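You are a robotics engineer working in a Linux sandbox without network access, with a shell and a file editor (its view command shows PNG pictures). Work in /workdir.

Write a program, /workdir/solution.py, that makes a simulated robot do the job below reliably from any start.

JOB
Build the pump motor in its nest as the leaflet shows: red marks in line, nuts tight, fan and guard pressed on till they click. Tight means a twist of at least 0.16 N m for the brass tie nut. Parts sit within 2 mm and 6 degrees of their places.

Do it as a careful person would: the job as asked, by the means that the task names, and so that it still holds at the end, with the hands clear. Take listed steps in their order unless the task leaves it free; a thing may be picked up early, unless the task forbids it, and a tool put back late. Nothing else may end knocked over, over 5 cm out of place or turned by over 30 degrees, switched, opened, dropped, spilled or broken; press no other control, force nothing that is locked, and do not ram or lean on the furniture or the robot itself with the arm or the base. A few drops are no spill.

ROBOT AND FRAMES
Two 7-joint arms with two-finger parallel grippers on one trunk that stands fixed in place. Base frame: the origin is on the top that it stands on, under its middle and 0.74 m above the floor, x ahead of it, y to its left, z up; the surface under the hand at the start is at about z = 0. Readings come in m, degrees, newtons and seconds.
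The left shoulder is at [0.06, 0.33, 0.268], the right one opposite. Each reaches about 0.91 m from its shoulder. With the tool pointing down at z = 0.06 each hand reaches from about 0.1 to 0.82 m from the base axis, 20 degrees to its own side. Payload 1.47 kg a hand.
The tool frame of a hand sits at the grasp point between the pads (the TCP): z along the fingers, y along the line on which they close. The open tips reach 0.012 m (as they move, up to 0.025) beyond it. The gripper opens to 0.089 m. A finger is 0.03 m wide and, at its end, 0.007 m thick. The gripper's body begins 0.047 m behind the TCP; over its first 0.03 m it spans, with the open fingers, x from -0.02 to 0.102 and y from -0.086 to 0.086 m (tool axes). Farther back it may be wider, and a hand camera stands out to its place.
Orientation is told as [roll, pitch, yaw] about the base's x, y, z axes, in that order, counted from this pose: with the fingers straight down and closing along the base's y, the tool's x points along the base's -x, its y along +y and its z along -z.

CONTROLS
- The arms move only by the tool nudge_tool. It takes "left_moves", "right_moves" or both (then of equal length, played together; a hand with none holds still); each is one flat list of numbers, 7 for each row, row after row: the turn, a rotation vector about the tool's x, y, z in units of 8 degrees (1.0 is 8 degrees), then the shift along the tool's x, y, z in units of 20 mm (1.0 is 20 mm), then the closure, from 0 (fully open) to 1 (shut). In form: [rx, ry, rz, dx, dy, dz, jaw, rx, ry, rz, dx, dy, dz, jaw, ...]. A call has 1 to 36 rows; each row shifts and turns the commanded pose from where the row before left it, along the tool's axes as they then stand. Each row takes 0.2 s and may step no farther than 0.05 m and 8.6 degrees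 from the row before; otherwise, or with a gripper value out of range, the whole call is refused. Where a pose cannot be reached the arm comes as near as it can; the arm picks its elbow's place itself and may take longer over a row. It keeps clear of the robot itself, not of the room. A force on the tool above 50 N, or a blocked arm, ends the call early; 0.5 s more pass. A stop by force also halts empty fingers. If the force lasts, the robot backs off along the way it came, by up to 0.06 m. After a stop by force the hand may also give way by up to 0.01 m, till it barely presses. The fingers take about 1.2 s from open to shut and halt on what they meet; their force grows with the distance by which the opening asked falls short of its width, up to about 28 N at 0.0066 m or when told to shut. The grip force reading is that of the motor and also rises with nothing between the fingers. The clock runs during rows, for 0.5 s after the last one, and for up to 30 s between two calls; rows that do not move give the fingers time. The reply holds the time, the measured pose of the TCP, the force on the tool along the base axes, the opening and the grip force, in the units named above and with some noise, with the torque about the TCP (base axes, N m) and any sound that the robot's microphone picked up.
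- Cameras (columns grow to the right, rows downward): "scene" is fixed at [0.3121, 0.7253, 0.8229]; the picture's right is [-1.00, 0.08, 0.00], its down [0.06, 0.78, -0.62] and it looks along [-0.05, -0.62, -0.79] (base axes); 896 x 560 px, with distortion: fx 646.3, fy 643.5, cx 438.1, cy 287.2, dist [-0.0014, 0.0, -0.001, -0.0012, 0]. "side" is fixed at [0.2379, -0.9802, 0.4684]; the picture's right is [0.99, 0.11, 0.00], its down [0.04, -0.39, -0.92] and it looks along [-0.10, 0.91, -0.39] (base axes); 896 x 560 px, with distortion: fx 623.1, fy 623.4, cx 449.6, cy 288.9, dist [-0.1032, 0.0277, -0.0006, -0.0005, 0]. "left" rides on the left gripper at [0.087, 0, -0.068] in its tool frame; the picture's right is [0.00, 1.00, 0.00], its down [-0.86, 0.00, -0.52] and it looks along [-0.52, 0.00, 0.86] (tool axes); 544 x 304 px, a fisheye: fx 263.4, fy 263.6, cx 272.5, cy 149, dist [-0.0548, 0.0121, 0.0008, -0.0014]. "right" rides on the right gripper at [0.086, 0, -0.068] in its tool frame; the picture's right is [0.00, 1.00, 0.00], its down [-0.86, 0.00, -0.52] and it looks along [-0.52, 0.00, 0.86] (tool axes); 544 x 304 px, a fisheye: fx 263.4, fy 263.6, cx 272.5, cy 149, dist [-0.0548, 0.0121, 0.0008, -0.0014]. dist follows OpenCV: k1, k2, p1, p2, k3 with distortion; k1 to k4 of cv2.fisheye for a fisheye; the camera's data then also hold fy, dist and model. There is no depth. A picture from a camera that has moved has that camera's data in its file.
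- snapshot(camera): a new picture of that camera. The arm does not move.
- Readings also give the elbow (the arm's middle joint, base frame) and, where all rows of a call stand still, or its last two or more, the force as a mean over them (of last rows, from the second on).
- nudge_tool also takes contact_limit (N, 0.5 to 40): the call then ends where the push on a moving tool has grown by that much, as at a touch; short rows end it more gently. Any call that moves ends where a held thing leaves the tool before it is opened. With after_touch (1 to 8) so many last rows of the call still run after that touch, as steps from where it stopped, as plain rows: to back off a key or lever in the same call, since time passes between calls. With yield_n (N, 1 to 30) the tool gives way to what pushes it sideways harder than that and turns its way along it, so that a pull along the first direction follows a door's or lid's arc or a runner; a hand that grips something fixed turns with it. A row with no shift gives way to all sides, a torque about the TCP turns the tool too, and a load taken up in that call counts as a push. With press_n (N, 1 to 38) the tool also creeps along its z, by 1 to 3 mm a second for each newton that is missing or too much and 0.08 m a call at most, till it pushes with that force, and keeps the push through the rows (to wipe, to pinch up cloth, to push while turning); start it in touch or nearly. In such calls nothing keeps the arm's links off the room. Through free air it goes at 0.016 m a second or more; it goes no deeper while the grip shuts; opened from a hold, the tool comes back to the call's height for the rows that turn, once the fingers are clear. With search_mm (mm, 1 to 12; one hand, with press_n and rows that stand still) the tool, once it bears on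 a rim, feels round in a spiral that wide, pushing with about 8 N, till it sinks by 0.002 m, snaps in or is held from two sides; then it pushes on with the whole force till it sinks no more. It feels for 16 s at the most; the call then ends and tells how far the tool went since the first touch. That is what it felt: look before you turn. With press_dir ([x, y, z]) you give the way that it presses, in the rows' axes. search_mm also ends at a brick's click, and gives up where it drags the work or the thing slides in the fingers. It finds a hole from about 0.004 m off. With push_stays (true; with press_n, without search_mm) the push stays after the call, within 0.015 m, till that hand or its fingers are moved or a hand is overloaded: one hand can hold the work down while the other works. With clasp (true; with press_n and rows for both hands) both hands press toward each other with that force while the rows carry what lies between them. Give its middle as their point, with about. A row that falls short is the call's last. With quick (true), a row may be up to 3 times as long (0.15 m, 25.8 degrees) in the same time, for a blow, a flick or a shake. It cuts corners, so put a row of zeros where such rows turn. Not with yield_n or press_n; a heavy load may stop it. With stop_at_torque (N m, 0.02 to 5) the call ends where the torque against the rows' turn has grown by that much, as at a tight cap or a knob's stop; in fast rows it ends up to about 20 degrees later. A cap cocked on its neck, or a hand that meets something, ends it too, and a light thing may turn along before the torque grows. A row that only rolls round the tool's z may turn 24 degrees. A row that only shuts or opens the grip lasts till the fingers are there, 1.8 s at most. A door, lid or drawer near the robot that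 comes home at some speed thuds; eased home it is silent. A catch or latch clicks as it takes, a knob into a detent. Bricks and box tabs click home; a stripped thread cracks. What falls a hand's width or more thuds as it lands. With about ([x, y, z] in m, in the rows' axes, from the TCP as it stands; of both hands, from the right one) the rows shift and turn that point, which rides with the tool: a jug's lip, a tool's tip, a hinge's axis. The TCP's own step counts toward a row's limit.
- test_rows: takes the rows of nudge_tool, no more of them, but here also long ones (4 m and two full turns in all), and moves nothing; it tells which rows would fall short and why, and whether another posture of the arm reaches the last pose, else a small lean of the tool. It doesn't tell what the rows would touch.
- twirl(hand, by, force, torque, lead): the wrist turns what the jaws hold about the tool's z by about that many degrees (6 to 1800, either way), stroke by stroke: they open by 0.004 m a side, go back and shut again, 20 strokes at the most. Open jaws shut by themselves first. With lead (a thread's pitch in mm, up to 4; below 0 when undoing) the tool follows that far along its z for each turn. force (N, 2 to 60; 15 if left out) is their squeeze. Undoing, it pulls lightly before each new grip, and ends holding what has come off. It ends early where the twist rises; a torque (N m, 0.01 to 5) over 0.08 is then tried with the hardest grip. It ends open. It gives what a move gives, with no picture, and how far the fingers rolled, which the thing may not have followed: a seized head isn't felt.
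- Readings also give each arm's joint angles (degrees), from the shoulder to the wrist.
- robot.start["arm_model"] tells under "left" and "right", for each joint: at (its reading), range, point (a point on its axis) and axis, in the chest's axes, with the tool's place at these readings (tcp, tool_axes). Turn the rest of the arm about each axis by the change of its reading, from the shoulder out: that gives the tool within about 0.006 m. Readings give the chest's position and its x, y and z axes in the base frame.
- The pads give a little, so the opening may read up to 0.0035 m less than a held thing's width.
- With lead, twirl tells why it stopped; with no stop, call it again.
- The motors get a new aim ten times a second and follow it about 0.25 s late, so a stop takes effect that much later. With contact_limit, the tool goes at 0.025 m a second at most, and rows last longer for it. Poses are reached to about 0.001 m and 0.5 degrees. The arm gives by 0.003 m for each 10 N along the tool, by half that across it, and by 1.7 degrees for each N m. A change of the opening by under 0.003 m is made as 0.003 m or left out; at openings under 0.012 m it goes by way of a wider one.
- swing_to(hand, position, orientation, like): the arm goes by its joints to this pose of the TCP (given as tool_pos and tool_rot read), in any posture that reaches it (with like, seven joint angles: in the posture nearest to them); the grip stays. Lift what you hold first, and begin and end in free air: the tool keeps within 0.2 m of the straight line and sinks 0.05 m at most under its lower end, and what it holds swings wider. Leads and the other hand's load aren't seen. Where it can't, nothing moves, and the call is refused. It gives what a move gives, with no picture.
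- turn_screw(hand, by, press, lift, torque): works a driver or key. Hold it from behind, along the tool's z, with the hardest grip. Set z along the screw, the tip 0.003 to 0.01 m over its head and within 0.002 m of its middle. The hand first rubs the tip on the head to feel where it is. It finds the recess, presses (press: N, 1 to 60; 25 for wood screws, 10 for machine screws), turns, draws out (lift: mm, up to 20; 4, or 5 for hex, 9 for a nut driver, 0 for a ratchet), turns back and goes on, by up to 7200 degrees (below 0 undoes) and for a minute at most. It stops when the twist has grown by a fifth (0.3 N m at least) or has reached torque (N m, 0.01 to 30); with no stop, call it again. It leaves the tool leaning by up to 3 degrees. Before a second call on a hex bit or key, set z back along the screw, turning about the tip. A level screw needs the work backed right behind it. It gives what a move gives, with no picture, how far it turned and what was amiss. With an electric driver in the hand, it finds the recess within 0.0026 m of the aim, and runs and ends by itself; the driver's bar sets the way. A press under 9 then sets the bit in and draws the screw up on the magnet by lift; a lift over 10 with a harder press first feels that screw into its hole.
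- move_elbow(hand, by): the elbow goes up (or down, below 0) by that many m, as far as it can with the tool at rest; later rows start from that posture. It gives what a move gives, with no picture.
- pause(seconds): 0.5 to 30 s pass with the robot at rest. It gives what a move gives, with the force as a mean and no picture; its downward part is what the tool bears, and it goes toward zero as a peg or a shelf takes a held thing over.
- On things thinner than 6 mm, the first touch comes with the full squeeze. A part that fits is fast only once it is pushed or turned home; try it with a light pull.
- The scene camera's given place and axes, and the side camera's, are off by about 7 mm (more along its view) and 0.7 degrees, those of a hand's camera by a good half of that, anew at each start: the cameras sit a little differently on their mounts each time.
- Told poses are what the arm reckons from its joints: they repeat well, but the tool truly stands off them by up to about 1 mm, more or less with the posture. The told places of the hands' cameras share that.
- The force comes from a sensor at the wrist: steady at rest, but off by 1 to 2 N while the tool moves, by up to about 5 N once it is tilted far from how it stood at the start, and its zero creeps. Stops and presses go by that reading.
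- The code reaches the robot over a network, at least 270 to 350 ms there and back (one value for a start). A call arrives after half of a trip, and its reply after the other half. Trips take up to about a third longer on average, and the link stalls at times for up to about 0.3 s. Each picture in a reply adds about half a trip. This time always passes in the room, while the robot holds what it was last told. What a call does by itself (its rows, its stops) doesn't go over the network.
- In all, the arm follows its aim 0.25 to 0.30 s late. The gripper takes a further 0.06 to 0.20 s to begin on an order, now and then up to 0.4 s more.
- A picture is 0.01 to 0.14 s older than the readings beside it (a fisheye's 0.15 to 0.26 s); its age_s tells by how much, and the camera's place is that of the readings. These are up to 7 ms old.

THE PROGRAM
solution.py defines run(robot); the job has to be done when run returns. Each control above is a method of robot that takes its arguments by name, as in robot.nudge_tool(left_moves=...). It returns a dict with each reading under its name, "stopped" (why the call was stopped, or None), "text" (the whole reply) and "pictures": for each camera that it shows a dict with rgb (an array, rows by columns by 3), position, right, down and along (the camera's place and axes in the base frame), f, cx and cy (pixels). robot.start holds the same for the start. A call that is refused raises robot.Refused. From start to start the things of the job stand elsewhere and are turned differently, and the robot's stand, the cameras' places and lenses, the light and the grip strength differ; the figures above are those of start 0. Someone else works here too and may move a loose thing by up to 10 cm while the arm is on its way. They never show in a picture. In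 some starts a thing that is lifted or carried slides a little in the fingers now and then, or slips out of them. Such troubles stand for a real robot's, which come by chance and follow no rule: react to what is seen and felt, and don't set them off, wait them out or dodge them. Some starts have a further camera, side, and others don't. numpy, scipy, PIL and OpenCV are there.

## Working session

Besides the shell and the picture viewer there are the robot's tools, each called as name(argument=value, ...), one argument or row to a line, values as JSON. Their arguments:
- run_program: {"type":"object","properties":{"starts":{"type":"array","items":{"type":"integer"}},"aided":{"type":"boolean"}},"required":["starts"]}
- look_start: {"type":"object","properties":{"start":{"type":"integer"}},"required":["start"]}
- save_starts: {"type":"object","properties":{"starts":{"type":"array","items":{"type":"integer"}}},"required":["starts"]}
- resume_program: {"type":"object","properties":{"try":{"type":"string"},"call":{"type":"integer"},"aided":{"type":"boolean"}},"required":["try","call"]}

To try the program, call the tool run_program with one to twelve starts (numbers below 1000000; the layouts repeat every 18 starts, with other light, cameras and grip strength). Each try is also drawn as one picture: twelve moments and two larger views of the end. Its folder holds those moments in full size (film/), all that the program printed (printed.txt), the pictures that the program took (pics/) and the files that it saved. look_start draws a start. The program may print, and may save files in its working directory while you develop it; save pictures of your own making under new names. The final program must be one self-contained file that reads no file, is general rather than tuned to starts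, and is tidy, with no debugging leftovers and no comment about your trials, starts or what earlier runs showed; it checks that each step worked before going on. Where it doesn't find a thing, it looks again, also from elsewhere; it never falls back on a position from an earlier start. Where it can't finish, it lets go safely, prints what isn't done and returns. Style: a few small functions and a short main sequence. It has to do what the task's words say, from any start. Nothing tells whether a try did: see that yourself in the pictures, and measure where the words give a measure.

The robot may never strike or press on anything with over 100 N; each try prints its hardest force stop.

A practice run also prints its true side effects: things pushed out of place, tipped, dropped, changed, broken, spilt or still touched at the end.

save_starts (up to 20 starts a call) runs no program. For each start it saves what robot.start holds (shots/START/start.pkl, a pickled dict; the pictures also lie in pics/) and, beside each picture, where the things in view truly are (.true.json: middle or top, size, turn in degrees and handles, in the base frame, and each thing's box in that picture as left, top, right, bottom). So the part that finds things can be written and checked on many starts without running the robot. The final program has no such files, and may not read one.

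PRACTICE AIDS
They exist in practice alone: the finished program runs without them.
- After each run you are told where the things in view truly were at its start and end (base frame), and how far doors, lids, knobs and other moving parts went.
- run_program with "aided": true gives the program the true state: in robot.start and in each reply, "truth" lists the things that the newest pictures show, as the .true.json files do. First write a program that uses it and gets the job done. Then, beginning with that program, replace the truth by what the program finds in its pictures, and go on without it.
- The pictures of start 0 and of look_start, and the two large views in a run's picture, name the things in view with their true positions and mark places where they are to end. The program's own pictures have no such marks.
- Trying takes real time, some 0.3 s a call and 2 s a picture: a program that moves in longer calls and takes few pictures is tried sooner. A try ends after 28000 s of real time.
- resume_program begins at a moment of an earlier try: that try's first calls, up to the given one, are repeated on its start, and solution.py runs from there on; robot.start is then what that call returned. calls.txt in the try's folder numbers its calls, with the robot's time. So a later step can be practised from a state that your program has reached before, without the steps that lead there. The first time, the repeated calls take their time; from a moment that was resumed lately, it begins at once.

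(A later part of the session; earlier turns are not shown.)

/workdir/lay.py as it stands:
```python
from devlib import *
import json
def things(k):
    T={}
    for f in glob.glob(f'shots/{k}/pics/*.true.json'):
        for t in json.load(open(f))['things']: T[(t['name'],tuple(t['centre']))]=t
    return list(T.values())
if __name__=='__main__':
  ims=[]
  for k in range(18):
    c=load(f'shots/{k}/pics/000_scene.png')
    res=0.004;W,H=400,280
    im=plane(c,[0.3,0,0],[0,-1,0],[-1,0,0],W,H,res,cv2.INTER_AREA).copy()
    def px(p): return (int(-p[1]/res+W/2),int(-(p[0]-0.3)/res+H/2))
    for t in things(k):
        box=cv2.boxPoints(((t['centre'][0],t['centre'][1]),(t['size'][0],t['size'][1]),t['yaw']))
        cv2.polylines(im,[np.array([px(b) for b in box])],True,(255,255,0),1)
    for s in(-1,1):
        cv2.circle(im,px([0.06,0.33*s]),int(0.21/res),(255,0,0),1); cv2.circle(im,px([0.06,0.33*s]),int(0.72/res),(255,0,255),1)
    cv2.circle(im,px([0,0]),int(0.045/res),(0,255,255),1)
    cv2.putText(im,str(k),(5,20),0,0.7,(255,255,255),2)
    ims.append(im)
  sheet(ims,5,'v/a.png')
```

```bash
cd /workdir && cat src/p7* src/p8*
```

```text
# ---------------------------------------------------------------- planning grasps

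LEAST_LEAN, MOST_LEAN = -43, 63
DIRECT, BY_STANDING, BY_LAYING = range(3)      # a part goes home at once, or is first stood up or laid on its side
PAD_CORNERS = MM * np.array([(x, 0, z) for x in (-15, 15) for z in (0, -35)])
PAD_SHIFTS = MM * np.array([(x, 0, z) for x in range(-24, 25, 2) for z in np.arange(-14, 22, 1.0)])


@dataclass
class Way:
    """A way for an arm: a swing to a gate in free air, then straight moves through some poses toward a goal."""
    arm: Arm
    gate: np.ndarray
    joints: np.ndarray
    poses: list
    goal: np.ndarray


@dataclass
class Taking:
    """A way to take a part."""
    way: Way
    thing: Thing
    grasp: np.ndarray       # the tool's pose in the part's frame
    rank: int


def approach_gap(kind):
    return min(kind.width * MM + 0.016, WIDEST)


def setting(kind, axes):
    """How a hand with these axes in a part's frame sets it down, and at which lean. A squat part may tip the last bit."""
    standing, slack = lean_of(kind.rest[2, :3] @ axes), 16 * (kind.height < 0.02)
    for rank, lean in ((BY_STANDING, standing), (BY_LAYING, wrap(standing - 90)), (BY_LAYING, wrap(standing + 90))):
        if LEAST_LEAN < lean < MOST_LEAN + slack:
            return rank, min(lean, 60)
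    return None, None


def grasp_of(kind, axes, ups):
    """The tool's pose in a part's frame with the pads well on it, and clear of the bench with any of these ways up; or None."""
    reach = tip_reach(kind.width * MM)
    if axes[2, 2] < -0.999:
        return backed(frame(np.array([kind.middle, 0, kind.tips]) * MM, axes), reach)
    line = np.array([(kind.middle, 0, z) for z in np.arange(kind.band[0] + 0.5, kind.band[1])]) * MM
    tips = line[min(len(line) // 2, 18)] + PAD_SHIFTS @ axes.T
    corners = tips[:, None] + PAD_CORNERS @ axes.T
    clear = corners[..., 2].min(1) > (kind.ledge + 1.4) * MM
    for up in ups:
        clear &= (corners @ up).min(1) > np.min(kind.skin @ up) + 1.4 * MM
    x, _, z = np.moveaxis((line - tips[:, None]) @ axes, -1, 0) / MM
    cover = np.clip(np.min([15 - np.abs(x), -z, z + 30], 0), 0, 6).sum(1)
    scores, hand, solid = clear * (cover - 30 * norm(PAD_SHIFTS, axis=1)), hand_shape(approach_gap(kind)), Thing(kind, frame())
    for index in np.argsort(-scores)[:np.sum(scores > max(5, 0.6 * scores.max()))]:
        grasp = backed(frame(tips[index], axes), reach)
        if distance_to(moved_balls(grasp, hand[hand[:, 3] > 0.01]), solid.cylinders).min() > 1.5 * MM:
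            return grasp
    return None


def grasps(thing, rank):
    """The grasps of one rank that a hand can get at a part as it lies: the part, the grasp and how awkward it is."""
    kind = thing.kind
    pitches = range(-180, 180, 10 if kind.headings is ANY_WAY else 5)
    for thing, heading, pitch in itertools.product([thing, thing.flipped][:1 + kind.reversible], kind.headings, pitches):
        axes = tool_pose([0, 0, 0], heading, pitch)[:3, :3]
        up, (result, lean) = thing.pose[2, :3] @ axes, setting(kind, axes)
        suits = thing.plain and pitch == 0 if rank == DIRECT else result == rank
        if suits and LEAST_LEAN < lean_of(up) < MOST_LEAN and abs(up[1]) < (0.7 if pitch == 0 else 0.14):
            grasp = grasp_of(kind, axes, [axes @ up, axes @ tool_pose([0, 0, 0], 0, lean)[2, :3]])
            if grasp is not None:
                yield thing, grasp, abs(lean_of(up)) / 40 + abs(lean) / 40 + abs(up[1])


def way_down(cell, arm, goal, held, obstacles):
    """The way down to a low pose, clear for the open hand and for the held part; or None.

    It is upright, or else ends along the fingers. Its poses are one high up and one from where the camera shows the part."""
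    hand, stand = hand_shape(approach_gap(held.kind)), cell.obstacles()
    if distance_to(moved_balls(goal, hand), obstacles).min() < 1.5 * MM or not cell.reaches(arm, goal, hand):
        return None
    shape = np.concatenate([hand, held.balls])
    over = np.max(carry(goal, held.balls[:, :3])[:, 2]) + 0.03 - carry(goal, [0, 0, 0.025])[2]
    for bend in [shifted(goal, over * UP)] + [shifted(backed(goal, back), 4 * MM * UP) for back in (0.05, 0.09, 0.14)]:
        balls = moved_balls(bend, shape)
        high = shifted(bend, max(cell.ceiling + 0.02 - np.min(balls[:, 2] - balls[:, 3]), 0.04) * UP)
        poses = np.concatenate([np.linspace(goal, bend, 8)[1:], np.linspace(bend, high, 8)[1:]])
        free = all(distance_to(moved_balls(pose, balls), solids).min() > 1.5 * MM
                   for pose in poses for balls, solids in ((hand, obstacles), (held.balls, stand)))
        gateway = free and cell.reaches(arm, bend, hand) and cell.reaches(arm, high, hand) and cell.gateway(arm, high, shape)
        if gateway:
            return Way(arm, *gateway, [high, bend], goal)
    return None


def fittings(cell, step, arm, held):
    """Ways to bring a held part home, best first. Their poses are beside the seat, high over it, and just over the motor."""
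    obstacles = cell.obstacles([thing for thing in cell.things if thing.kind is not step.kind], arm, berth=0.008)
    grasp, hand = inv(held.pose), hand_shape(step.kind.width * MM + 0.006)
    bottom = step.seat[2, 3] + step.kind.skin[:, 2].min()
    low = max([thing.cylinders[:, 4].max() for thing in cell.built], default=0.02) + 0.022 - bottom
    spins = [spin for spin in range(0, 360, step.kind.period or 15)
             if np.abs(wrap(yaw_of(grasp) + spin - np.array(step.headings))).min() < 7.6]
    outward = bearing(cell.motor[:3, 3] - arm.shoulder) - yaw_of(cell.motor) - yaw_of(grasp)
    for aside, spin in itertools.product((0.045, 0.02), sorted(spins, key=lambda spin: abs(wrap(spin - outward)))):
        home = cell.motor @ step.seat @ upright([0, 0, 0], spin) @ grasp
        high = shifted(home, max(low, cell.ceiling + 0.02 - bottom) * UP)
        poses = [high @ frame([-aside, 0, 0]), high, shifted(home, low * UP)]
        strokes = [home @ upright([0, 0, 0], twist) for twist in (-95, -50, 50, 95) if step.kind is NUT]
        free = (all(distance_to(moved_balls(pose, hand), obstacles).min() > 4 * MM for pose in strokes)
                and all(cell.posture(arm, pose, obstacles, 0, 4 * MM, hand) is not None for pose in [home, *poses[:2]]))
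        gateway = free and cell.gateway(arm, poses[0], hand_shape(step.kind.width * MM, held))
        if gateway:
            yield Way(arm, *gateway, poses, home)


def takings(cell, thing, step, worst=BY_LAYING):
    """Ways to take a part, best first. Grasps like those that have failed come late."""
    obstacles, hand, fits = cell.obstacles(cell.others(thing)), hand_shape(approach_gap(thing.kind)), {}
    for rank in range(worst + 1):
        options = []
        for (posed, grasp, awkward), arm in itertools.product(grasps(thing, rank), cell.arms):
            pose = posed.pose @ grasp
            place = pose[:3, 3]
            unlike = min((np.abs(pose - each).sum() for by, each in cell.spoilt
                          if by is arm and apart(place, each[:3, 3]) < 0.03), default=2)
            cost = (awkward + 8 * cell.crowding(moved_balls(pose, hand)) + 0.3 * arm.parked - min(unlike, 2)
                    + abs(wrap(yaw_of(pose) - bearing(place - arm.shoulder))) / 360 + 3 * abs(apart(place, arm.shoulder) - 0.4))
            options += [(cost, arm, posed, grasp)] * bool(unlike > 0.1)
        for _, arm, posed, grasp in sorted(options, key=lambda option: option[0]):
            held, key = Thing(thing.kind, inv(grasp)), (arm, round(yaw_of(grasp)) * bool(thing.kind.period))
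            if rank == DIRECT and key not in fits:
                fits[key] = any(fittings(cell, step, arm, held))
            way = (rank > DIRECT or fits[key]) and way_down(cell, arm, posed.pose @ grasp, held, obstacles)
            if way:
                yield Taking(way, posed, grasp, rank)


def bare_spots(cell, kind):
    """Places on the bench with room for a part and the fingers."""
    room = ndimage.distance_transform_edt(cell.covered < 0.5) * CHART_STEP
    spots = CHART[::6, ::6][room[::6, ::6] > kind.radius + 0.032]
    return spots[distance_to(np.c_[spots + 0.01 * UP, 0 * spots[:, 0]], cell.obstacles(cell.others())) > kind.radius + 0.035]


def puttings(cell, arm, step):
    """Ways to set the held part down so that it is better to take, each with the part as it will then lie."""
    held, obstacles = arm.held, cell.obstacles(cell.others())
    rank, lean = setting(held.kind, held.pose[:3, :3].T)
    if rank is None:
        rank, lean = BY_LAYING, 0

    def remoteness(spot):
        return (abs(apart(spot, arm.shoulder) - 0.4 - 0.2 * np.sin(np.radians(lean)))
                + abs(apart(spot, cell.other(arm).shoulder) - 0.4) + 0.3 * apart(spot, cell.nest[:3, 3]))

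    spots, misses = sorted(bare_spots(cell, held.kind), key=remoteness)[:100], 0
    for choosy, spot, twist in itertools.product((True, False), spots, (0, 90, -90, 45, -45, 150, -150)):
        pose = tool_pose([0, 0, 0], bearing(spot - arm.shoulder) + twist, lean)
        thing = Thing(held.kind, pose @ held.pose)
        pose = shifted(pose, spot - [*thing.centre[:2], thing.balls[:, 2].min()])
        thing = Thing(held.kind, pose @ held.pose)
        if choosy and misses > 60 or cell.crowding(moved_balls(pose, hand_shape(approach_gap(held.kind), held))):
            continue
        way = way_down(cell, arm, pose, held, obstacles)
        if way and choosy and not any(takings(cell, thing.levelled if rank == BY_STANDING else thing, step, rank - 1)):
            misses += 1
        elif way:
            yield way, thing

# ---------------------------------------------------------------- handling parts

NUT_TORQUE = 0.24


def enter(cell, way):
    """Brings a hand to the first pose of a way, if it can follow all of it."""
    if not (cell.goto(way.arm, way.gate, way.joints) and way.arm.can_follow([*way.poses, way.goal])):
        return False
    way.arm.descend(way.poses[:1])
    return True


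def reach_over(cell, thing, step):
    """Brings an open hand high over a part."""
    for _ in range(12):
        taking = next(takings(cell, thing, step), None)
        if taking is None:
            break
        taking.way.arm.open_to(approach_gap(thing.kind))
        if enter(cell, taking.way):
            return taking
        cell.spoilt.append((taking.way.arm, taking.way.goal))
    raise Trouble(f"no hand can get at the {thing.kind.name}")


def take(cell, thing, step):
    """Grips a part and lifts it."""
    taking = reach_over(cell, thing, step)
    arm, kind, planned, bend = taking.way.arm, thing.kind, taking.way.goal, taking.way.poses[-1]
    views = [cell.screen(arm.look(), thing)]
    thing = confirm(cell, thing, judge(views, taking.thing))
    arm.descend([bend])
    views.append(cell.screen(arm.look(), thing))
    thing = confirm(cell, thing, measure(views, thing))
    pose = (fit_part(views[1:], thing, 2, 0.2, 0.05)[1] if thing.plain else thing).pose @ taking.grasp
    if norm(pose[:3, 3] - planned[:3, 3]) > 8 * MM or np.abs(pose - planned).max() > 0.15 or thing.plain != taking.thing.plain:
        raise Mishap(f"the {kind.name} lies otherwise than it seemed")
    back = bend[:3, 3] - planned[:3, 3]
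    arm.way = [point + pose[:3, 3] - planned[:3, 3] for point in [bend[:3, 3], *arm.way]]
    if not arm.move(shifted(pose, back * 0.01 / norm(back)), 5 * MM, contact_limit=5)["stopped"]:
        arm.move(pose, 2.5 * MM, contact_limit=5)
    if arm.off(pose) < 3 * MM:
        arm.grip()
    if not -4 * MM < arm.gap - kind.width * MM < 3 * MM:
        cell.spoilt.append((arm, pose))
        arm.open_to(approach_gap(kind))
        raise Mishap(f"the fingers didn't close on the {kind.name}")
    held = inv(arm.pose) @ pose @ inv(taking.grasp)
    held[1, 3] = inv(taking.grasp)[1, 3]
    cell.things.remove(thing)
    arm.held = Thing(kind, held)
    arm.withdraw()
    return taking


def set_aside(cell, arm, step):
    """Sets the held part down on a bare spot."""
    for way, thing in itertools.islice(puttings(cell, arm, step), 8):
        arm.withdraw()
        if enter(cell, way):
            cell.screen(arm.look())
            if cell.crowding(thing.balls) == 0:
                break
    else:
        raise Trouble(f"there is no bare spot for the {arm.held.kind.name}")
    arm.descend([way.poses[-1], shifted(way.goal, 0.014 * UP)])
    for _ in range(2):
        if arm.pose[2, 3] > way.goal[2, 3] + 2.5 * MM:
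            arm.move(shifted(way.goal, -5 * MM * UP), 0.8 * MM, contact_limit=3)
    arm.open_to(approach_gap(thing.kind))
    if thing.plain:
        cell.things.append(thing.levelled)
    else:
        cell.lost.append(thing)
    arm.withdraw()


def line_up(cell, arm, step):
    """Brings the held part over its seat and measures both. Returns the tool's pose with the part home."""
    way = next((way for way in itertools.islice(fittings(cell, step, arm, arm.held), 4) if enter(cell, way)), None)
    if way is None:
        raise Mishap(f"the {arm.name} hand can't bring the {step.kind.name} over the motor")
    place, views = inv(cell.motor) @ way.goal @ arm.held.pose, [arm.look()]
    arm.descend(way.poses[1:])
    views.append(arm.look())
    load = sight_load(views, arm.load)
    moved, arm.held = np.abs(load.balls - arm.load.balls).max(), Thing(step.kind, inv(arm.pose) @ load.pose)
    if moved > 4.5 * MM:
        raise Mishap(f"the {step.kind.name} slid in the fingers")
    first, second = (sight_motor(cell, view, arm.held)[1] for view in views)
    cell.motor = upright((first + second)[:3, 3] * [0.5, 0.5, 0], yaw_of(first + second))
    return cell.motor @ place @ inv(arm.held.pose)


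def insert(arm, step, home):
    """Lowers the held part to its seat, feeling for the way in where it catches."""
    def at(height):
        return shifted(home, (height - step.place[2]) * MM * UP)

    def short():
        return (arm.pose[2, 3] - home[2, 3]) / MM - step.drop

    hover, deepest = arm.pose[2, 3], step.place[2] + step.drop - 4
    arm.way.insert(0, np.r_[home[:2, 3], hover])
    for height, row in ((step.entry + 6, 5), (step.entry + 4, 2), (step.entry - 6, 1), (deepest, 1.2)):
        if height >= deepest and arm.move(at(height), row * MM, rest=2, contact_limit=4)["stopped"]:
            break
    if short() > 1.5:
        arm.nudge(arm.still(3), press_n=8, search_mm=3)
        arm.way[0][:2] = arm.pose[:2, 3]
    if short() > 2.5:
        raise Mishap(f"the {step.kind.name} stuck {short():.0f} mm short of its seat")


def tighten(cell, arm, home):
    """Runs the held nut down its stud till it is tight."""
    nut, arm.held = arm.load, None
    for _ in range(5):
        reply = cell.call("twirl", hand=arm.name, by=1800, force=15, torque=NUT_TORQUE, lead=1.0)
        if reply["stopped"]:
            break
    arm.open_to(arm.gap)


def clicked(arm, travel, force):
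    return "snap" in arm.rise(-travel, 0.5 * MM, contact_limit=force)["text"]


def press_on(arm, kind):
    """Presses the held part on till it clicks: in the grip, or else with the fingertips on its top."""
    top = arm.load.position[2] + kind.height
    if clicked(arm, 0.011, 27):
        return
    arm.open_to(kind.width * MM + 0.006)
    arm.rise(top + 0.012 + tip_reach(0.014) - arm.pose[2, 3], 0.01)
    arm.open_to(0.014)
    arm.rise(-0.008, 0.002, contact_limit=4)
    if not clicked(arm, 0.015, 35):
        raise Trouble(f"the {kind.name} doesn't click")


def fit(cell, step):
    """Brings a part home and makes it fast. Tells whether it could be taken for that."""
    taking = take(cell, whereabouts(cell, step.kind), step)
    arm = taking.way.arm
    if taking.rank != DIRECT:
        return False
    home = line_up(cell, arm, step)
    insert(arm, step, home)
    if step.kind is NUT:
        tighten(cell, arm, home)
    elif step.kind in (FAN, GUARD):
        press_on(arm, step.kind)
    if arm.held:
        arm.open_to(step.kind.width * MM + 0.006)
    arm.withdraw(but=1)
    if not seated(cell, arm.look(), step):
        raise Trouble(f"the {step.kind.name} doesn't sit right")
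    cell.built.append(Thing(step.kind, cell.motor @ step.seat))
    arm.withdraw()
    return True


def lay_flat(cell, step):
    """Takes up a part that leans on something else. Tells whether it lies flat."""
    thing = whereabouts(cell, step.kind)
    return thing.aslant < 12 or not take(cell, thing, step)


def free_hands(cell, step):
    """Brings the hands up and sets down what they hold."""
    for arm in cell.arms:
        arm.withdraw()
        if arm.held:
            set_aside(cell, arm, step)


def persist(cell, action, step):
    """Repeats an action till it has worked."""
    for _ in range(14):
        try:
            free_hands(cell, step)
            if action(cell, step):
                return
        except (Mishap, cell.robot.Refused) as mishap:
            print(f"Trying again: {mishap}.")
    raise Trouble(f"the {step.kind.name} can't be handled")


def take_stock(cell, survey):
    """Finds every part, the tall ones first, and lays flat those that lean on something."""
    survey += filter(None, (cell.look_at(spot, 0.145) for spot in carry(cell.nest, SURVEY)))
    for step in sorted(STEPS, key=lambda step: -step.kind.height):
        thing = locate(cell, step.kind, survey)
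        persist(cell, lay_flat, step)
        for view in survey:
            view.hide(filling(thing.cylinders))
        if thing not in cell.things:
            survey += filter(None, [cell.look_at(thing.centre)])


def clear_hands(cell):
    """Sets down what is still held and parks the arms."""
    try:
        free_hands(cell, STEPS[min(len(cell.built), len(STEPS) - 1)])
        for arm in cell.arms if cell.motor is not None else ():
            arm.parked = arm.parked or any(cell.travel(arm, *spot) for spot in cell.parkings(arm))
    except (Mishap, Trouble, cell.robot.Refused) as trouble:
        print(f"The hands are not clear: {trouble}.")


def run(robot):
    cell = Cell(robot)
    try:
        find_nest(cell)
        take_stock(cell, calibrate_cameras(cell))
        for step in STEPS:
            persist(cell, fit, step)
        print("The pump motor is built.")
    except (Trouble, Mishap, robot.Refused) as trouble:
        print(f"Stopped: {trouble}. Not fitted: {', '.join(step.kind.name for step in STEPS[len(cell.built):])}.")
    clear_hands(cell)
```

```bash
cd /workdir && cat wrap.py ed.py ev.sh lg.sh build.sh solution.py; cat off.py; ls runs | tail -30; nproc; free -g
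```

```text
"""development wrapper: logs what prog.py does, with the truth beside it when aided"""
import os,sys,time,json,pickle,traceback,numpy as np
import prog
from prog import *
from dev import Spy,number
from ds import NAMES,true_pose
KINDS={k.name:k for k in NAMES.values()}
class P(pickle.Pickler):
    def persistent_id(s,o): return o.name if isinstance(o,Kind) else None
class U(pickle.Unpickler):
    def persistent_load(s,i): return KINDS[i]
def short(k): return k.name.replace('-sealed bearing','').split()[-1][:5]
def save(cell,name):
    spy,rd=cell.robot,cell.reading; cell.robot=cell.reading=None
    P(open(f'my/ck_{name}.pkl','wb')).dump((spy.n,cell)); cell.robot,cell.reading=spy,rd; spy.say(f'== {name} at call {spy.n} cpu {time.process_time():.0f}')
def patch(spy,cell,soft=()):
    say=spy.say; known={}
    def err(t):
        if t is None: return ''
        s=f'{short(t.kind)} [{t.position[0]*1e3:.1f} {t.position[1]*1e3:.1f} {t.position[2]*1e3:.1f}] y{yaw_of(t.pose):.0f} t{tilt_of(t.pose):.0f}'
        T=[x for x in spy.seen if NAMES.get(x['name']) is t.kind]
        if not T: return s
        x=min(T,key=lambda x:apart(x['centre'],t.centre)); Q=true_pose(x); d=(t.position-Q[:3,3])*1e3
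        return s+f" ERR {d[0]:.1f},{d[1]:.1f},{d[2]:.1f}"+(f" y{wrap(yaw_of(t.pose)-yaw_of(Q),t.kind.period):.1f}" if t.kind.period else '')+(f" truetilt {x['tilt']} c{x['centre']}" if x['tilt']>2 and not(t.kind is ROD and x['tilt']<12) else '')
    def hook(name,before=None,after=None):
        f=getattr(prog,name)
        def g(*a,**k):
            if before: before(*a,**k)
            r=f(*a,**k)
            if after:
                o=after(r,*a,**k)
                if o is not None: return o
            return r
        setattr(prog,name,g)
    def tag(s): spy.tag=s.replace(' ','')
    hook('calibrate_cameras',lambda c:(say('nest',c.nest[:2,3].round(3),round(yaw_of(c.nest)),'leaflet',c.leaflet[:2,3].round(3),round(yaw_of(c.leaflet))),tag('cal')))
    hook('calibrate',after=lambda r,V,N:say('CAL',len(V),r[1][:2,3].round(4),round(yaw_of(r[1]),1),round(r[2],2)))
    hook('take_stock',lambda c,v:(save(c,'stock'),tag('survey')))
    hook('inspect',lambda c,k,s,w:tag('insp'+short(k)),lambda r,c,k,s,w:say('INSPECT',short(k),s[:2].round(3),f'{r[0]:.2f}',err(r[1])))
    hook('locate',after=lambda r,*a:say('LOCATED',err(r)))
    hook('confirm',lambda c,t,f:say('CONFIRM',f'{f[0]:.2f}',err(f[1])))
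    hook('take',lambda c,t,s:tag('take'+short(t.kind)),lambda r,c,t,s:say('TAKEN',r.way.arm.name,err(r.way.arm.load)))
    hook('reach_over',after=lambda r,c,t,s:say('OVER',short(t.kind),r.way.arm.name,'rank',r.rank,'lean',round(lean_of(r.way.goal[2,:3])),'heading',round(yaw_of(r.way.goal)),'crowd',round(c.crowding(moved_balls(r.way.goal,hand_shape(approach_gap(t.kind)))),2)))
    hook('set_aside',lambda c,a,s:tag('aside'+short(s.kind)))
    hook('line_up',lambda c,a,s:tag('line'+short(s.kind)))
    hook('sight_load',after=lambda r,V,l:say('LOAD',((r.position-l.position)*1e3).round(1),err(r)))
    hook('sight_motor',after=lambda r,c,v,h=None:say('MOTOR',f'{r[0]:.2f}',((r[1]-c.motor)[:2,3]*1e3).round(1),round(yaw_of(r[1])-yaw_of(c.motor),1)))
    hook('insert',lambda a,s,h:(tag('seat'+short(s.kind)),say('HOME',(h[:3,3]*1e3).round(1))) and None)
    def after_seated(r,c,v,s):
        out=[]
        for t in spy.seen:
            if t['name'] in NAMES and apart(t['centre'],c.motor[:3,3])<0.06:
                q=carry(inv(c.motor),true_pose(t)[:3,3] if t['name']!='piston rod' else t['centre'])*1e3
                out.append(f"{short(NAMES[t['name']])} {q[0]:.1f},{q[1]:.1f} z{t['foot_top_z'][0]*1e3:.0f} y{wrap(t['yaw']-yaw_of(c.motor)):.0f} t{t['tilt']}")
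        say('SEATED',short(s.kind),r,'TRUE','; '.join(out))
        if 'seated' in soft: return True
    hook('seated',after=after_seated)
    hook('persist',lambda c,a,s:save(c,f's{STEPS.index(s)}') if a is prog.fit else None)
    hook('clear_hands',lambda c:save(c,'end'))
    def pr(*a): say('PRINT',*a); print(*a)
    prog.print=pr
def main(robot,soft=(),steps=None):
    name='new'
    if robot.start['clock']>0:
        name=json.load(open('/workdir/resume.json'))[str(number())]
        n,cell=U(open(name,'rb')).load(); spy=cell.robot=Spy(robot,n); cell.reading=robot.start
    else:
        spy=Spy(robot); cell=Cell(spy)
    patch(spy,cell,soft)
    try:
        if name=='new': prog.find_nest(cell); prog.take_stock(cell,prog.calibrate_cameras(cell))
        for step in STEPS[len(cell.built):steps]: prog.persist(cell,prog.fit,step)
        prog.print('built')
    except (Trouble,Mishap,robot.Refused) as t: prog.print('STOPPED',t,len(cell.built))
    except Exception: spy.say(traceback.format_exc()); raise
    prog.clear_hands(cell)
def sub(f,a,b):
    f='/workdir/src/'+[x for x in __import__('os').listdir('/workdir/src') if x.startswith(f)][0]
    s=open(f).read(); assert s.count(a)==1,(f,s.count(a),a); open(f,'w').write(s.replace(a,b,1))
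def between(f,a,b,new):
    f='/workdir/src/'+[x for x in __import__('os').listdir('/workdir/src') if x.startswith(f)][0]
    s=open(f).read(); i=s.index(a); j=s.index(b,i) if b else len(s); open(f,'w').write(s[:i]+new+s[j:])
# usage: ev.sh run [from [to]]   events only
if [ -n "$2" ]; then sed -n "/^== $2 at/,/^== ${3:-zzz} at/p" runs/$1/log.txt; else cat runs/$1/log.txt; fi | grep -v '^[0-9]' | cut -c1-${W:-200}
# usage: lg.sh run from to   compact log
sed -n "/^== $2 at/,/^== ${3:-zzz} at/p" runs/$1/log.txt | sed 's/stopped in row/STOP/; s/(\(left\|right\) hand): the force on the tool changed.*//; s/it found no way there; nothing moved//; s/every row is in reach/ok/; s/  *$//' | cut -c1-${W:-170}
cat /workdir/src/p*.py > /workdir/prog.py
import sys; sys.path.insert(0,'/workdir')
import wrap
def run(robot): wrap.main(robot,soft=('seated',))
"""offline flow test: kinematic robot, perception replaced by truth"""
import sys,time,collections; sys.path.insert(0,'/workdir')
import prog
from ds import *
NESTS=pickle.load(open('/workdir/nests.pkl','rb'))
class Fake:
    class Refused(Exception): pass
    def __init__(s,k):
        s.start=pickle.load(open(f'/workdir/shots/{k}/start.pkl','rb')); s.r=dict(s.start); s.r['text']=''; s.r['stopped']=None; s.n=collections.Counter(); s.width=0; s.bad=[]
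    def put(s,hand,pose,joints):
        s.r=dict(s.r); s.r[hand+'_tool_pos']=pose[:3,3].copy(); s.r[hand+'_tool_rot']=Rotation.from_matrix(pose[:3,:3]@TOLD_ZERO).as_euler('xyz',degrees=True); s.r[hand+'_joint angles']=joints
    def swing_to(s,hand,position,orientation,like):
        s.n['swing']+=1
        s.put(hand,frame(position,Rotation.from_euler('xyz',orientation,degrees=True).as_matrix()@TOLD_ZERO),like); return s.r
    def nudge_tool(s,left_moves=None,right_moves=None,**kw):
        s.n['nudge']+=1; arm=s.cell.arms[left_moves is None]; rows=np.reshape(left_moves or right_moves,(-1,7)); P=arm.pose
        assert len(rows)<=36
        for r in rows:
            assert norm(r[3:6])*0.02<=0.05 and norm(r[:3])*8<=8.6
            P=P@frame(r[3:6]*0.02,turn(r[:3],8))
        if kw.get('contact_limit',0)>20: P=arm.pose
        j=arm.solve(P,arm.joints.astype(float))
        if j is None or (j<arm.limits[:,0]).any() or (j>arm.limits[:,1]).any(): s.bad.append(('ik',P[:3,3].round(3))); j=arm.joints
        s.put(arm.name,P,j); s.r[arm.name+'_finger_gap']=s.width if rows[-1,6]==1 else 0.089*(1-rows[-1,6]); s.r['text']='snap'; return s.r
    def test_rows(s,**kw):
        assert len(list(kw.values())[0])<=252
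        return dict(text='')
    def twirl(s,**kw): return dict(s.r,stopped='tight')
def true6(t):
    P=true_pose(t)
    if t['tilt']>3 and NAMES[t['name']] is ECCENTRIC:
        th=Thing(ECCENTRIC,upright(P[:3,3]*[1,1,0],t['yaw'])@frame([0,0,0],turn(direction(TILTDIR),t['tilt']))); return shifted(th.pose,-th.balls[:,2].min()*UP)
    return P
TILTDIR=0; LIMIT=40
def stub():
    prog.Arm.look=lambda s:SimpleNamespace(arm=s,tool=s.pose)
    prog.Cell.screen=lambda s,v,t=None:v
    prog.judge=prog.measure=lambda v,t:(1,t)
    prog.fit_part=lambda v,t,*a:(1,t)
    prog.sight_load=lambda v,l:l
    prog.sight_motor=lambda c,v,h=None:(1,c.motor)
    prog.seated=lambda *a:True
    prog.calibrate=lambda V,N:(V[0].arm.mount,N,1)
def settle(t):
    if t.aslant<30: return t.levelled
    z=t.pose[:3,2]
    if t.aslant>150: R=turn(np.cross(z,-UP)/(norm(np.cross(z,UP))+1e-9),180-tilt_of(t.pose))
    else: a=np.cross(UP,z); R=turn(a/norm(a),90-tilt_of(t.pose))
    th=Thing(t.kind,frame(t.position,R@t.pose[:3,:3])); return Thing(t.kind,shifted(th.pose,-th.balls[:,2].min()*UP))
def make(k):
    f=Fake(k); cell=Cell(f); f.cell=cell; find_nest(cell); cell.nest=upright(cell.nest[:3,3],round(yaw_of(cell.nest)/45)*45)
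    T=[Thing(NAMES[t['name']],true6(t)) for t in things(k) if t['name'] in NAMES and apart(t['centre'],cell.nest[:3,3])<0.75]
    q=carry(inv(cell.nest),CHART); cell.covered[:]=(np.abs(q[...,1])>0.62)|(q[...,0]<-0.33)|(q[...,0]>0.24)|((np.abs(q[...,0])<0.068)&(np.abs(q[...,1])<0.055))
    for x,y,r,a,b in np.concatenate([t.cylinders for t in T]+[cell.obstacles()]):
        if a<0.06: cell.covered[np.hypot(CHART[...,0]-x,CHART[...,1]-y)<r]=1
    return f,cell,T
def one(k,fall=None):
    stub(); t0=time.time(); f,cell,T=make(k); out=[]
    look=Cell.look_at; miss=[]
    def look_at(s,target,*a,**kw):
        v=look(s,target,*a,**kw)
        if v is None: miss.append('X')
        return v
    def locate(cell,kind,survey=()):
        src=cell.lost if any(t.kind is kind for t in cell.lost) else T
        t=next(t for t in src if t.kind is kind); src.remove(t)
        if src is cell.lost: t=settle(t)
        look_at(cell,t.centre*[1,1,0]); cell.things.append(t); return t
    prog.locate=locate
    ro=prog.reach_over
    def reach_over(cell,thing,step):
        tk=ro(cell,thing,step); f.width=thing.kind.width*MM; P=tk.thing.pose@tk.grasp
        back=apart(tk.way.poses[1][:3,3],P[:3,3]); side=apart(tk.way.gate[:3,3],tk.way.poses[0][:3,3])
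        out.append(f"{thing.kind.name.split()[-1][:3]}:{tk.way.arm.name[0]}"+(f'*{tk.rank}/{lean_of(P[2,:3]):.0f}' if tk.rank else '')+(f'b{back*1e3:.0f}' if back>0.002 else '')+(f's{side*1e3:.0f}' if side>0.002 else '')); return tk
    prog.reach_over=reach_over
    cell.look_at=lambda *a,**kw:look_at(cell,*a,**kw)
    import signal,traceback
    def alarm(*a): raise Trouble('TIMEOUT in '+'>'.join(x.name for x in traceback.extract_stack() if 'prog' in x.filename))
    signal.signal(signal.SIGALRM,alarm); signal.alarm(LIMIT)
    try:
        calibrate_cameras(cell); miss.append('|')
        for spot in carry(cell.nest,SURVEY): cell.look_at(spot,0.145)
        miss.append('|')
        if fall:
            dice=np.random.default_rng(k)
            for i,t in enumerate(T):
                if t.kind in fall[0]: T[i]=Thing(t.kind,upright(t.position*[1,1,0],dice.uniform(0,360))@t.kind.any_way[1:][fall[1]])
        for step in sorted(STEPS,key=lambda s:-s.kind.height): locate(cell,step.kind)
        if not fall: persist(cell,lay_flat,STEPS[9])
        for step in STEPS: persist(cell,fit,step)
        clear_hands(cell)
    except Trouble as e: out.append('TROUBLE '+str(e))
    prog.reach_over=ro; signal.alarm(0)
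    return f'{k} {time.time()-t0:.0f}s {dict(f.n)} {"".join(miss)} bad{len(f.bad)} '+' '.join(out)
if __name__=='__main__':
    from multiprocessing import Pool
    for r in Pool(2).imap(one,[int(a) for a in sys.argv[1:]] or range(18)): print(r,flush=True)
009_start1
010_start18
010_start20
010_start22
010_start25
010_start29
010_start31
010_start32
010_start33
010_start34
011_start17
011_start9
012_start1
012_start17
012_start6
014_start0
015_start0
016_start0
016_start4
016_start7
017_start55
017_start56
017_start57
017_start58
017_start59
017_start60
017_start62
017_start63
017_start65
017_start70
2
               total        used        free      shared  buff/cache   available
Mem:               3           0           3           0           0           3
Swap:              0           0           0
```

```bash
cd /workdir; cat dev.py ds.py; cat devlib.py | head -60
```

```text
import os, json, time, pickle, numpy as np
from PIL import Image
np.set_printoptions(precision=4,suppress=True,linewidth=200)
def number(): return int(os.getcwd().split('start')[-1].split('_')[0])
class Spy:
    """logs calls and saves each snapshot with camera data, readings and truth"""
    def __init__(s,robot,n=0):
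        s.robot=robot; s.start=robot.start; s.Refused=robot.Refused; s.last=robot.start; s.n=n; s.tag=''
        s.note(robot.start); os.makedirs('my',exist_ok=True); s.log=open('log.txt','w')
        pickle.dump(robot.start,open('my/start.pkl','wb'))
    def note(s,r):
        s.seen=r.get('truth') or getattr(s,'seen',[])
    def say(s,*a,**k): print(*a,file=s.log,flush=True)
    def __getattr__(s,name):
        if name.startswith('__'): raise AttributeError(name)
        def call(**kw):
            try: r=getattr(s.robot,name)(**kw)
            except s.Refused as e:
                s.say(f'- {name} REFUSED',str(e)[:200],{k:np.round(v,3).tolist() for k,v in kw.items() if k in('position','like')}); raise
            s.n+=1; s.note(r)
            if name=='snapshot':
                pic=r['pictures'][kw['camera']]
                d=dict(picture=pic,camera=kw['camera'],read={k:v for k,v in s.last.items() if k not in('pictures','text','arm_model','truth')},truth=r.get('truth'),tag=s.tag)
                pickle.dump(d,open(f'my/{s.n:04d}_{s.tag}.pkl','wb')); s.say(f'{s.n} snap {kw["camera"]} {s.tag}')
            elif name=='test_rows': s.say(f'{s.n} test',r['text'][:200])
            else:
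                s.last=r; h=kw.get('hand') or ('left' if 'left_moves' in kw else 'right')
                opt=' '.join(f'{k[:7]}={np.round(v,4).tolist() if not isinstance(v,(str,bool)) else v}' for k,v in kw.items() if k not in('hand','left_moves','right_moves','position','orientation','like'))
                known=('clock','left_','right_','chest','left joints','right joints','truth')
                extra=[l for l in r['text'].split('\n') if not l.startswith(known)]
                f=lambda v:' '.join(map(str,v))
                s.say(f"{s.n} {r['clock']} {name[:5]} {h[0]} {opt} p[{f(np.round(np.array(r[h+'_tool_pos'])*1000,1))}] r[{f(r[h+'_tool_rot'])}] F[{f(r.get(h+'_mean force',r[h+'_wrist_force']))}] g{r[h+'_finger_gap']*1000:.1f}",
                      'q[%s]'%f(np.round(r[h+'_joint angles']).astype(int)) if name=='swing_to' else '',' | '.join(extra)[:420])
            return r
        return call
def save(cell,name):
    spy=cell.robot; cell.robot=None; rd=cell.reading; cell.reading=None
    pickle.dump((spy.n,cell),open(f'my/ck_{name}.pkl','wb')); cell.robot=spy; cell.reading=rd; spy.say(f'== {name} at call {spy.n}')
def resume(robot):
    """resume.json: {start number: checkpoint file}"""
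    if robot.start['clock']==0: return None
    n,cell=pickle.load(open(json.load(open('/workdir/resume.json'))[str(number())],'rb'))
    cell.robot=Spy(robot,n); cell.reading=robot.start
    return cell
from prog import *
import pickle,glob
from types import SimpleNamespace
from devlib import sheet
from lay import things
np.set_printoptions(precision=4,suppress=True,linewidth=200)
def lv(f,fix=None):
    d=pickle.load(open(f,'rb')); h=d['camera']; r=d['read']
    if h in('left','right'):
        tool=frame(r[h+'_tool_pos'],Rotation.from_euler('xyz',r[h+'_tool_rot'],degrees=True).as_matrix()@TOLD_ZERO)
        v=View(d['picture'],SimpleNamespace(mount=fix[h+'_mount'] if fix and h+'_mount' in fix else inv(tool)@told_place(d['picture'])@(np.eye(4) if fix is None else fix[h]),pose=tool,gap=r[h+'_finger_gap'],name=h))
    else: v=View(d['picture'])
    v.hand=h; v.tag=d['tag']; v.truth=d['truth']; v.file=f
    return v
def views(run,pat,fix=None): return [lv(f,fix) for f in sorted(glob.glob(f'/workdir/runs/{run}/my/*_{pat}.pkl'))]
def gam(im,g=0.7): return (255*(np.clip(im,0,255)/255)**g).astype(np.uint8)
def patch(v,P,half,n=240):
    a=np.array(P)-v.eye; a/=np.linalg.norm(a); r=v.pose[:3,0]-a*(a@v.pose[:3,0]); r/=np.linalg.norm(r); d=np.cross(a,r)
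    s=np.linspace(-half,half,n); pts=np.array(P)+s[None,:,None]*r+s[:,None,None]*d
    return gam(sample(v.rgb,v.pixels(pts),cv2.INTER_CUBIC))
NAMES={'end shield':SHIELD,'black-sealed bearing':BEARING,'small stator':STATOR,'small rotor':ROTOR,'brass spacer':SPACER,'flanged crankcase':CRANKCASE,'weighted eccentric':ECCENTRIC,'red-sealed bearing':RED_BEARING,'piston rod':ROD,'blue collar':COLLAR,'brass tie nut':NUT,'white fan':FAN,'four-legged guard':GUARD}
def true_pose(t):
    k=NAMES[t['name']]; P=upright([*t['centre'][:2],t['foot_top_z'][0]],t['yaw'])
    if k is ROD: return upright([*t['centre'][:2],0],t['yaw'])@frame([0.0195,0,0.0033],turn([0,1,0],9.6))
    P=P@upright([{CRANKCASE:.009,ECCENTRIC:-.004}.get(k,0),0,0])
    return P if k.period else upright(P[:3,3])
RUNS=['010_start%d'%k for k in (18,20,22,25,29,31,32,33,34)]
def cal(run): return pickle.load(open(f'/workdir/runs/{run}/cal.pkl','rb'))
def parts(k,N): return [t for t in things(k%18) if t['name'] in NAMES and apart(t['centre'],N[:3,3])<0.75]

def ck(run,name):
    import wrap
    return wrap.U(open(f'/workdir/runs/{run}/my/ck_{name}.pkl','rb')).load()[1]
def mounts(run):
    c=ck(run,'stock'); return {a.name+'_mount':a.mount for a in c.arms}
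def draw(v,things,S=3,half=0.06,n=360,centre=None):
    """a patch round the first thing with the things' outlines"""
    c=v.pixels(things[0].centre if centre is None else centre); r=half*v.picture['f']/norm(v.eye-things[0].centre); k=n/(2*r)
    M=np.array([[k,0,n/2-k*c[0]],[0,k,n/2-k*c[1]]]); im=gam(cv2.warpAffine(v.rgb,M,(n,n),flags=cv2.INTER_CUBIC))
    for t,col in zip(things,[(255,255,0),(255,0,255),(0,255,255)]):
        for p in v.pixels(carry(t.pose,t.kind.outline[:,:3])): cv2.circle(im,np.round(M@[*p,1]).astype(int),1,col,-1)
    return im
import numpy as np, cv2, json, glob, pickle
from PIL import Image
def load(path):
    d=json.load(open(path.replace('.png','.json')))
    for k in ('position','right','down','along','dist'): d[k]=np.array(d[k],float)
    d['rgb']=np.array(Image.open(path).convert('RGB'))
    return d
def proj(c,P):
    P=np.asarray(P,float)
    q=(P-c['position'])@np.stack([c['right'],c['down'],c['along']],1)
    x,y,z=q[...,0],q[...,1],q[...,2]; k=c['dist']
    if c['model']=='fisheye':
        r=np.hypot(x,y)+1e-12; t=np.arctan2(r,z); t2=t*t
        s=t*(1+t2*(k[0]+t2*(k[1]+t2*(k[2]+t2*k[3]))))/r
        return np.stack([c['f']*x*s+c['cx'],c['fy']*y*s+c['cy']],-1)
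    x=x/z;y=y/z;r2=x*x+y*y;g=1+r2*(k[0]+r2*(k[1]+r2*k[4]))
    return np.stack([c['f']*(x*g+2*k[2]*x*y+k[3]*(r2+2*x*x))+c['cx'],c['fy']*(y*g+k[2]*(r2+2*y*y)+2*k[3]*x*y)+c['cy']],-1)
def plane(c,o,u,v,w,h,res,interp=cv2.INTER_CUBIC):
    a,b=np.meshgrid((np.arange(w)-(w-1)/2)*res,(np.arange(h)-(h-1)/2)*res)
    m=proj(c,np.array(o)+a[...,None]*np.array(u)+b[...,None]*np.array(v)).astype(np.float32)
    return cv2.remap(c['rgb'],m[...,0],m[...,1],interp)
def sheet(ims,cols,out,scale=1):
    ims=[cv2.resize(i,None,fx=scale,fy=scale,interpolation=cv2.INTER_CUBIC) if scale!=1 else i for i in ims]
    h=max(i.shape[0] for i in ims); w=max(i.shape[1] for i in ims)
    S=np.zeros((h*((len(ims)+cols-1)//cols),w*cols,3),np.uint8)
    for n,i in enumerate(ims):
        if i.ndim==2: i=np.dstack([i]*3)
        S[n//cols*h:n//cols*h+i.shape[0],n%cols*w:n%cols*w+i.shape[1]]=i
    Image.fromarray(S).save(out)
```

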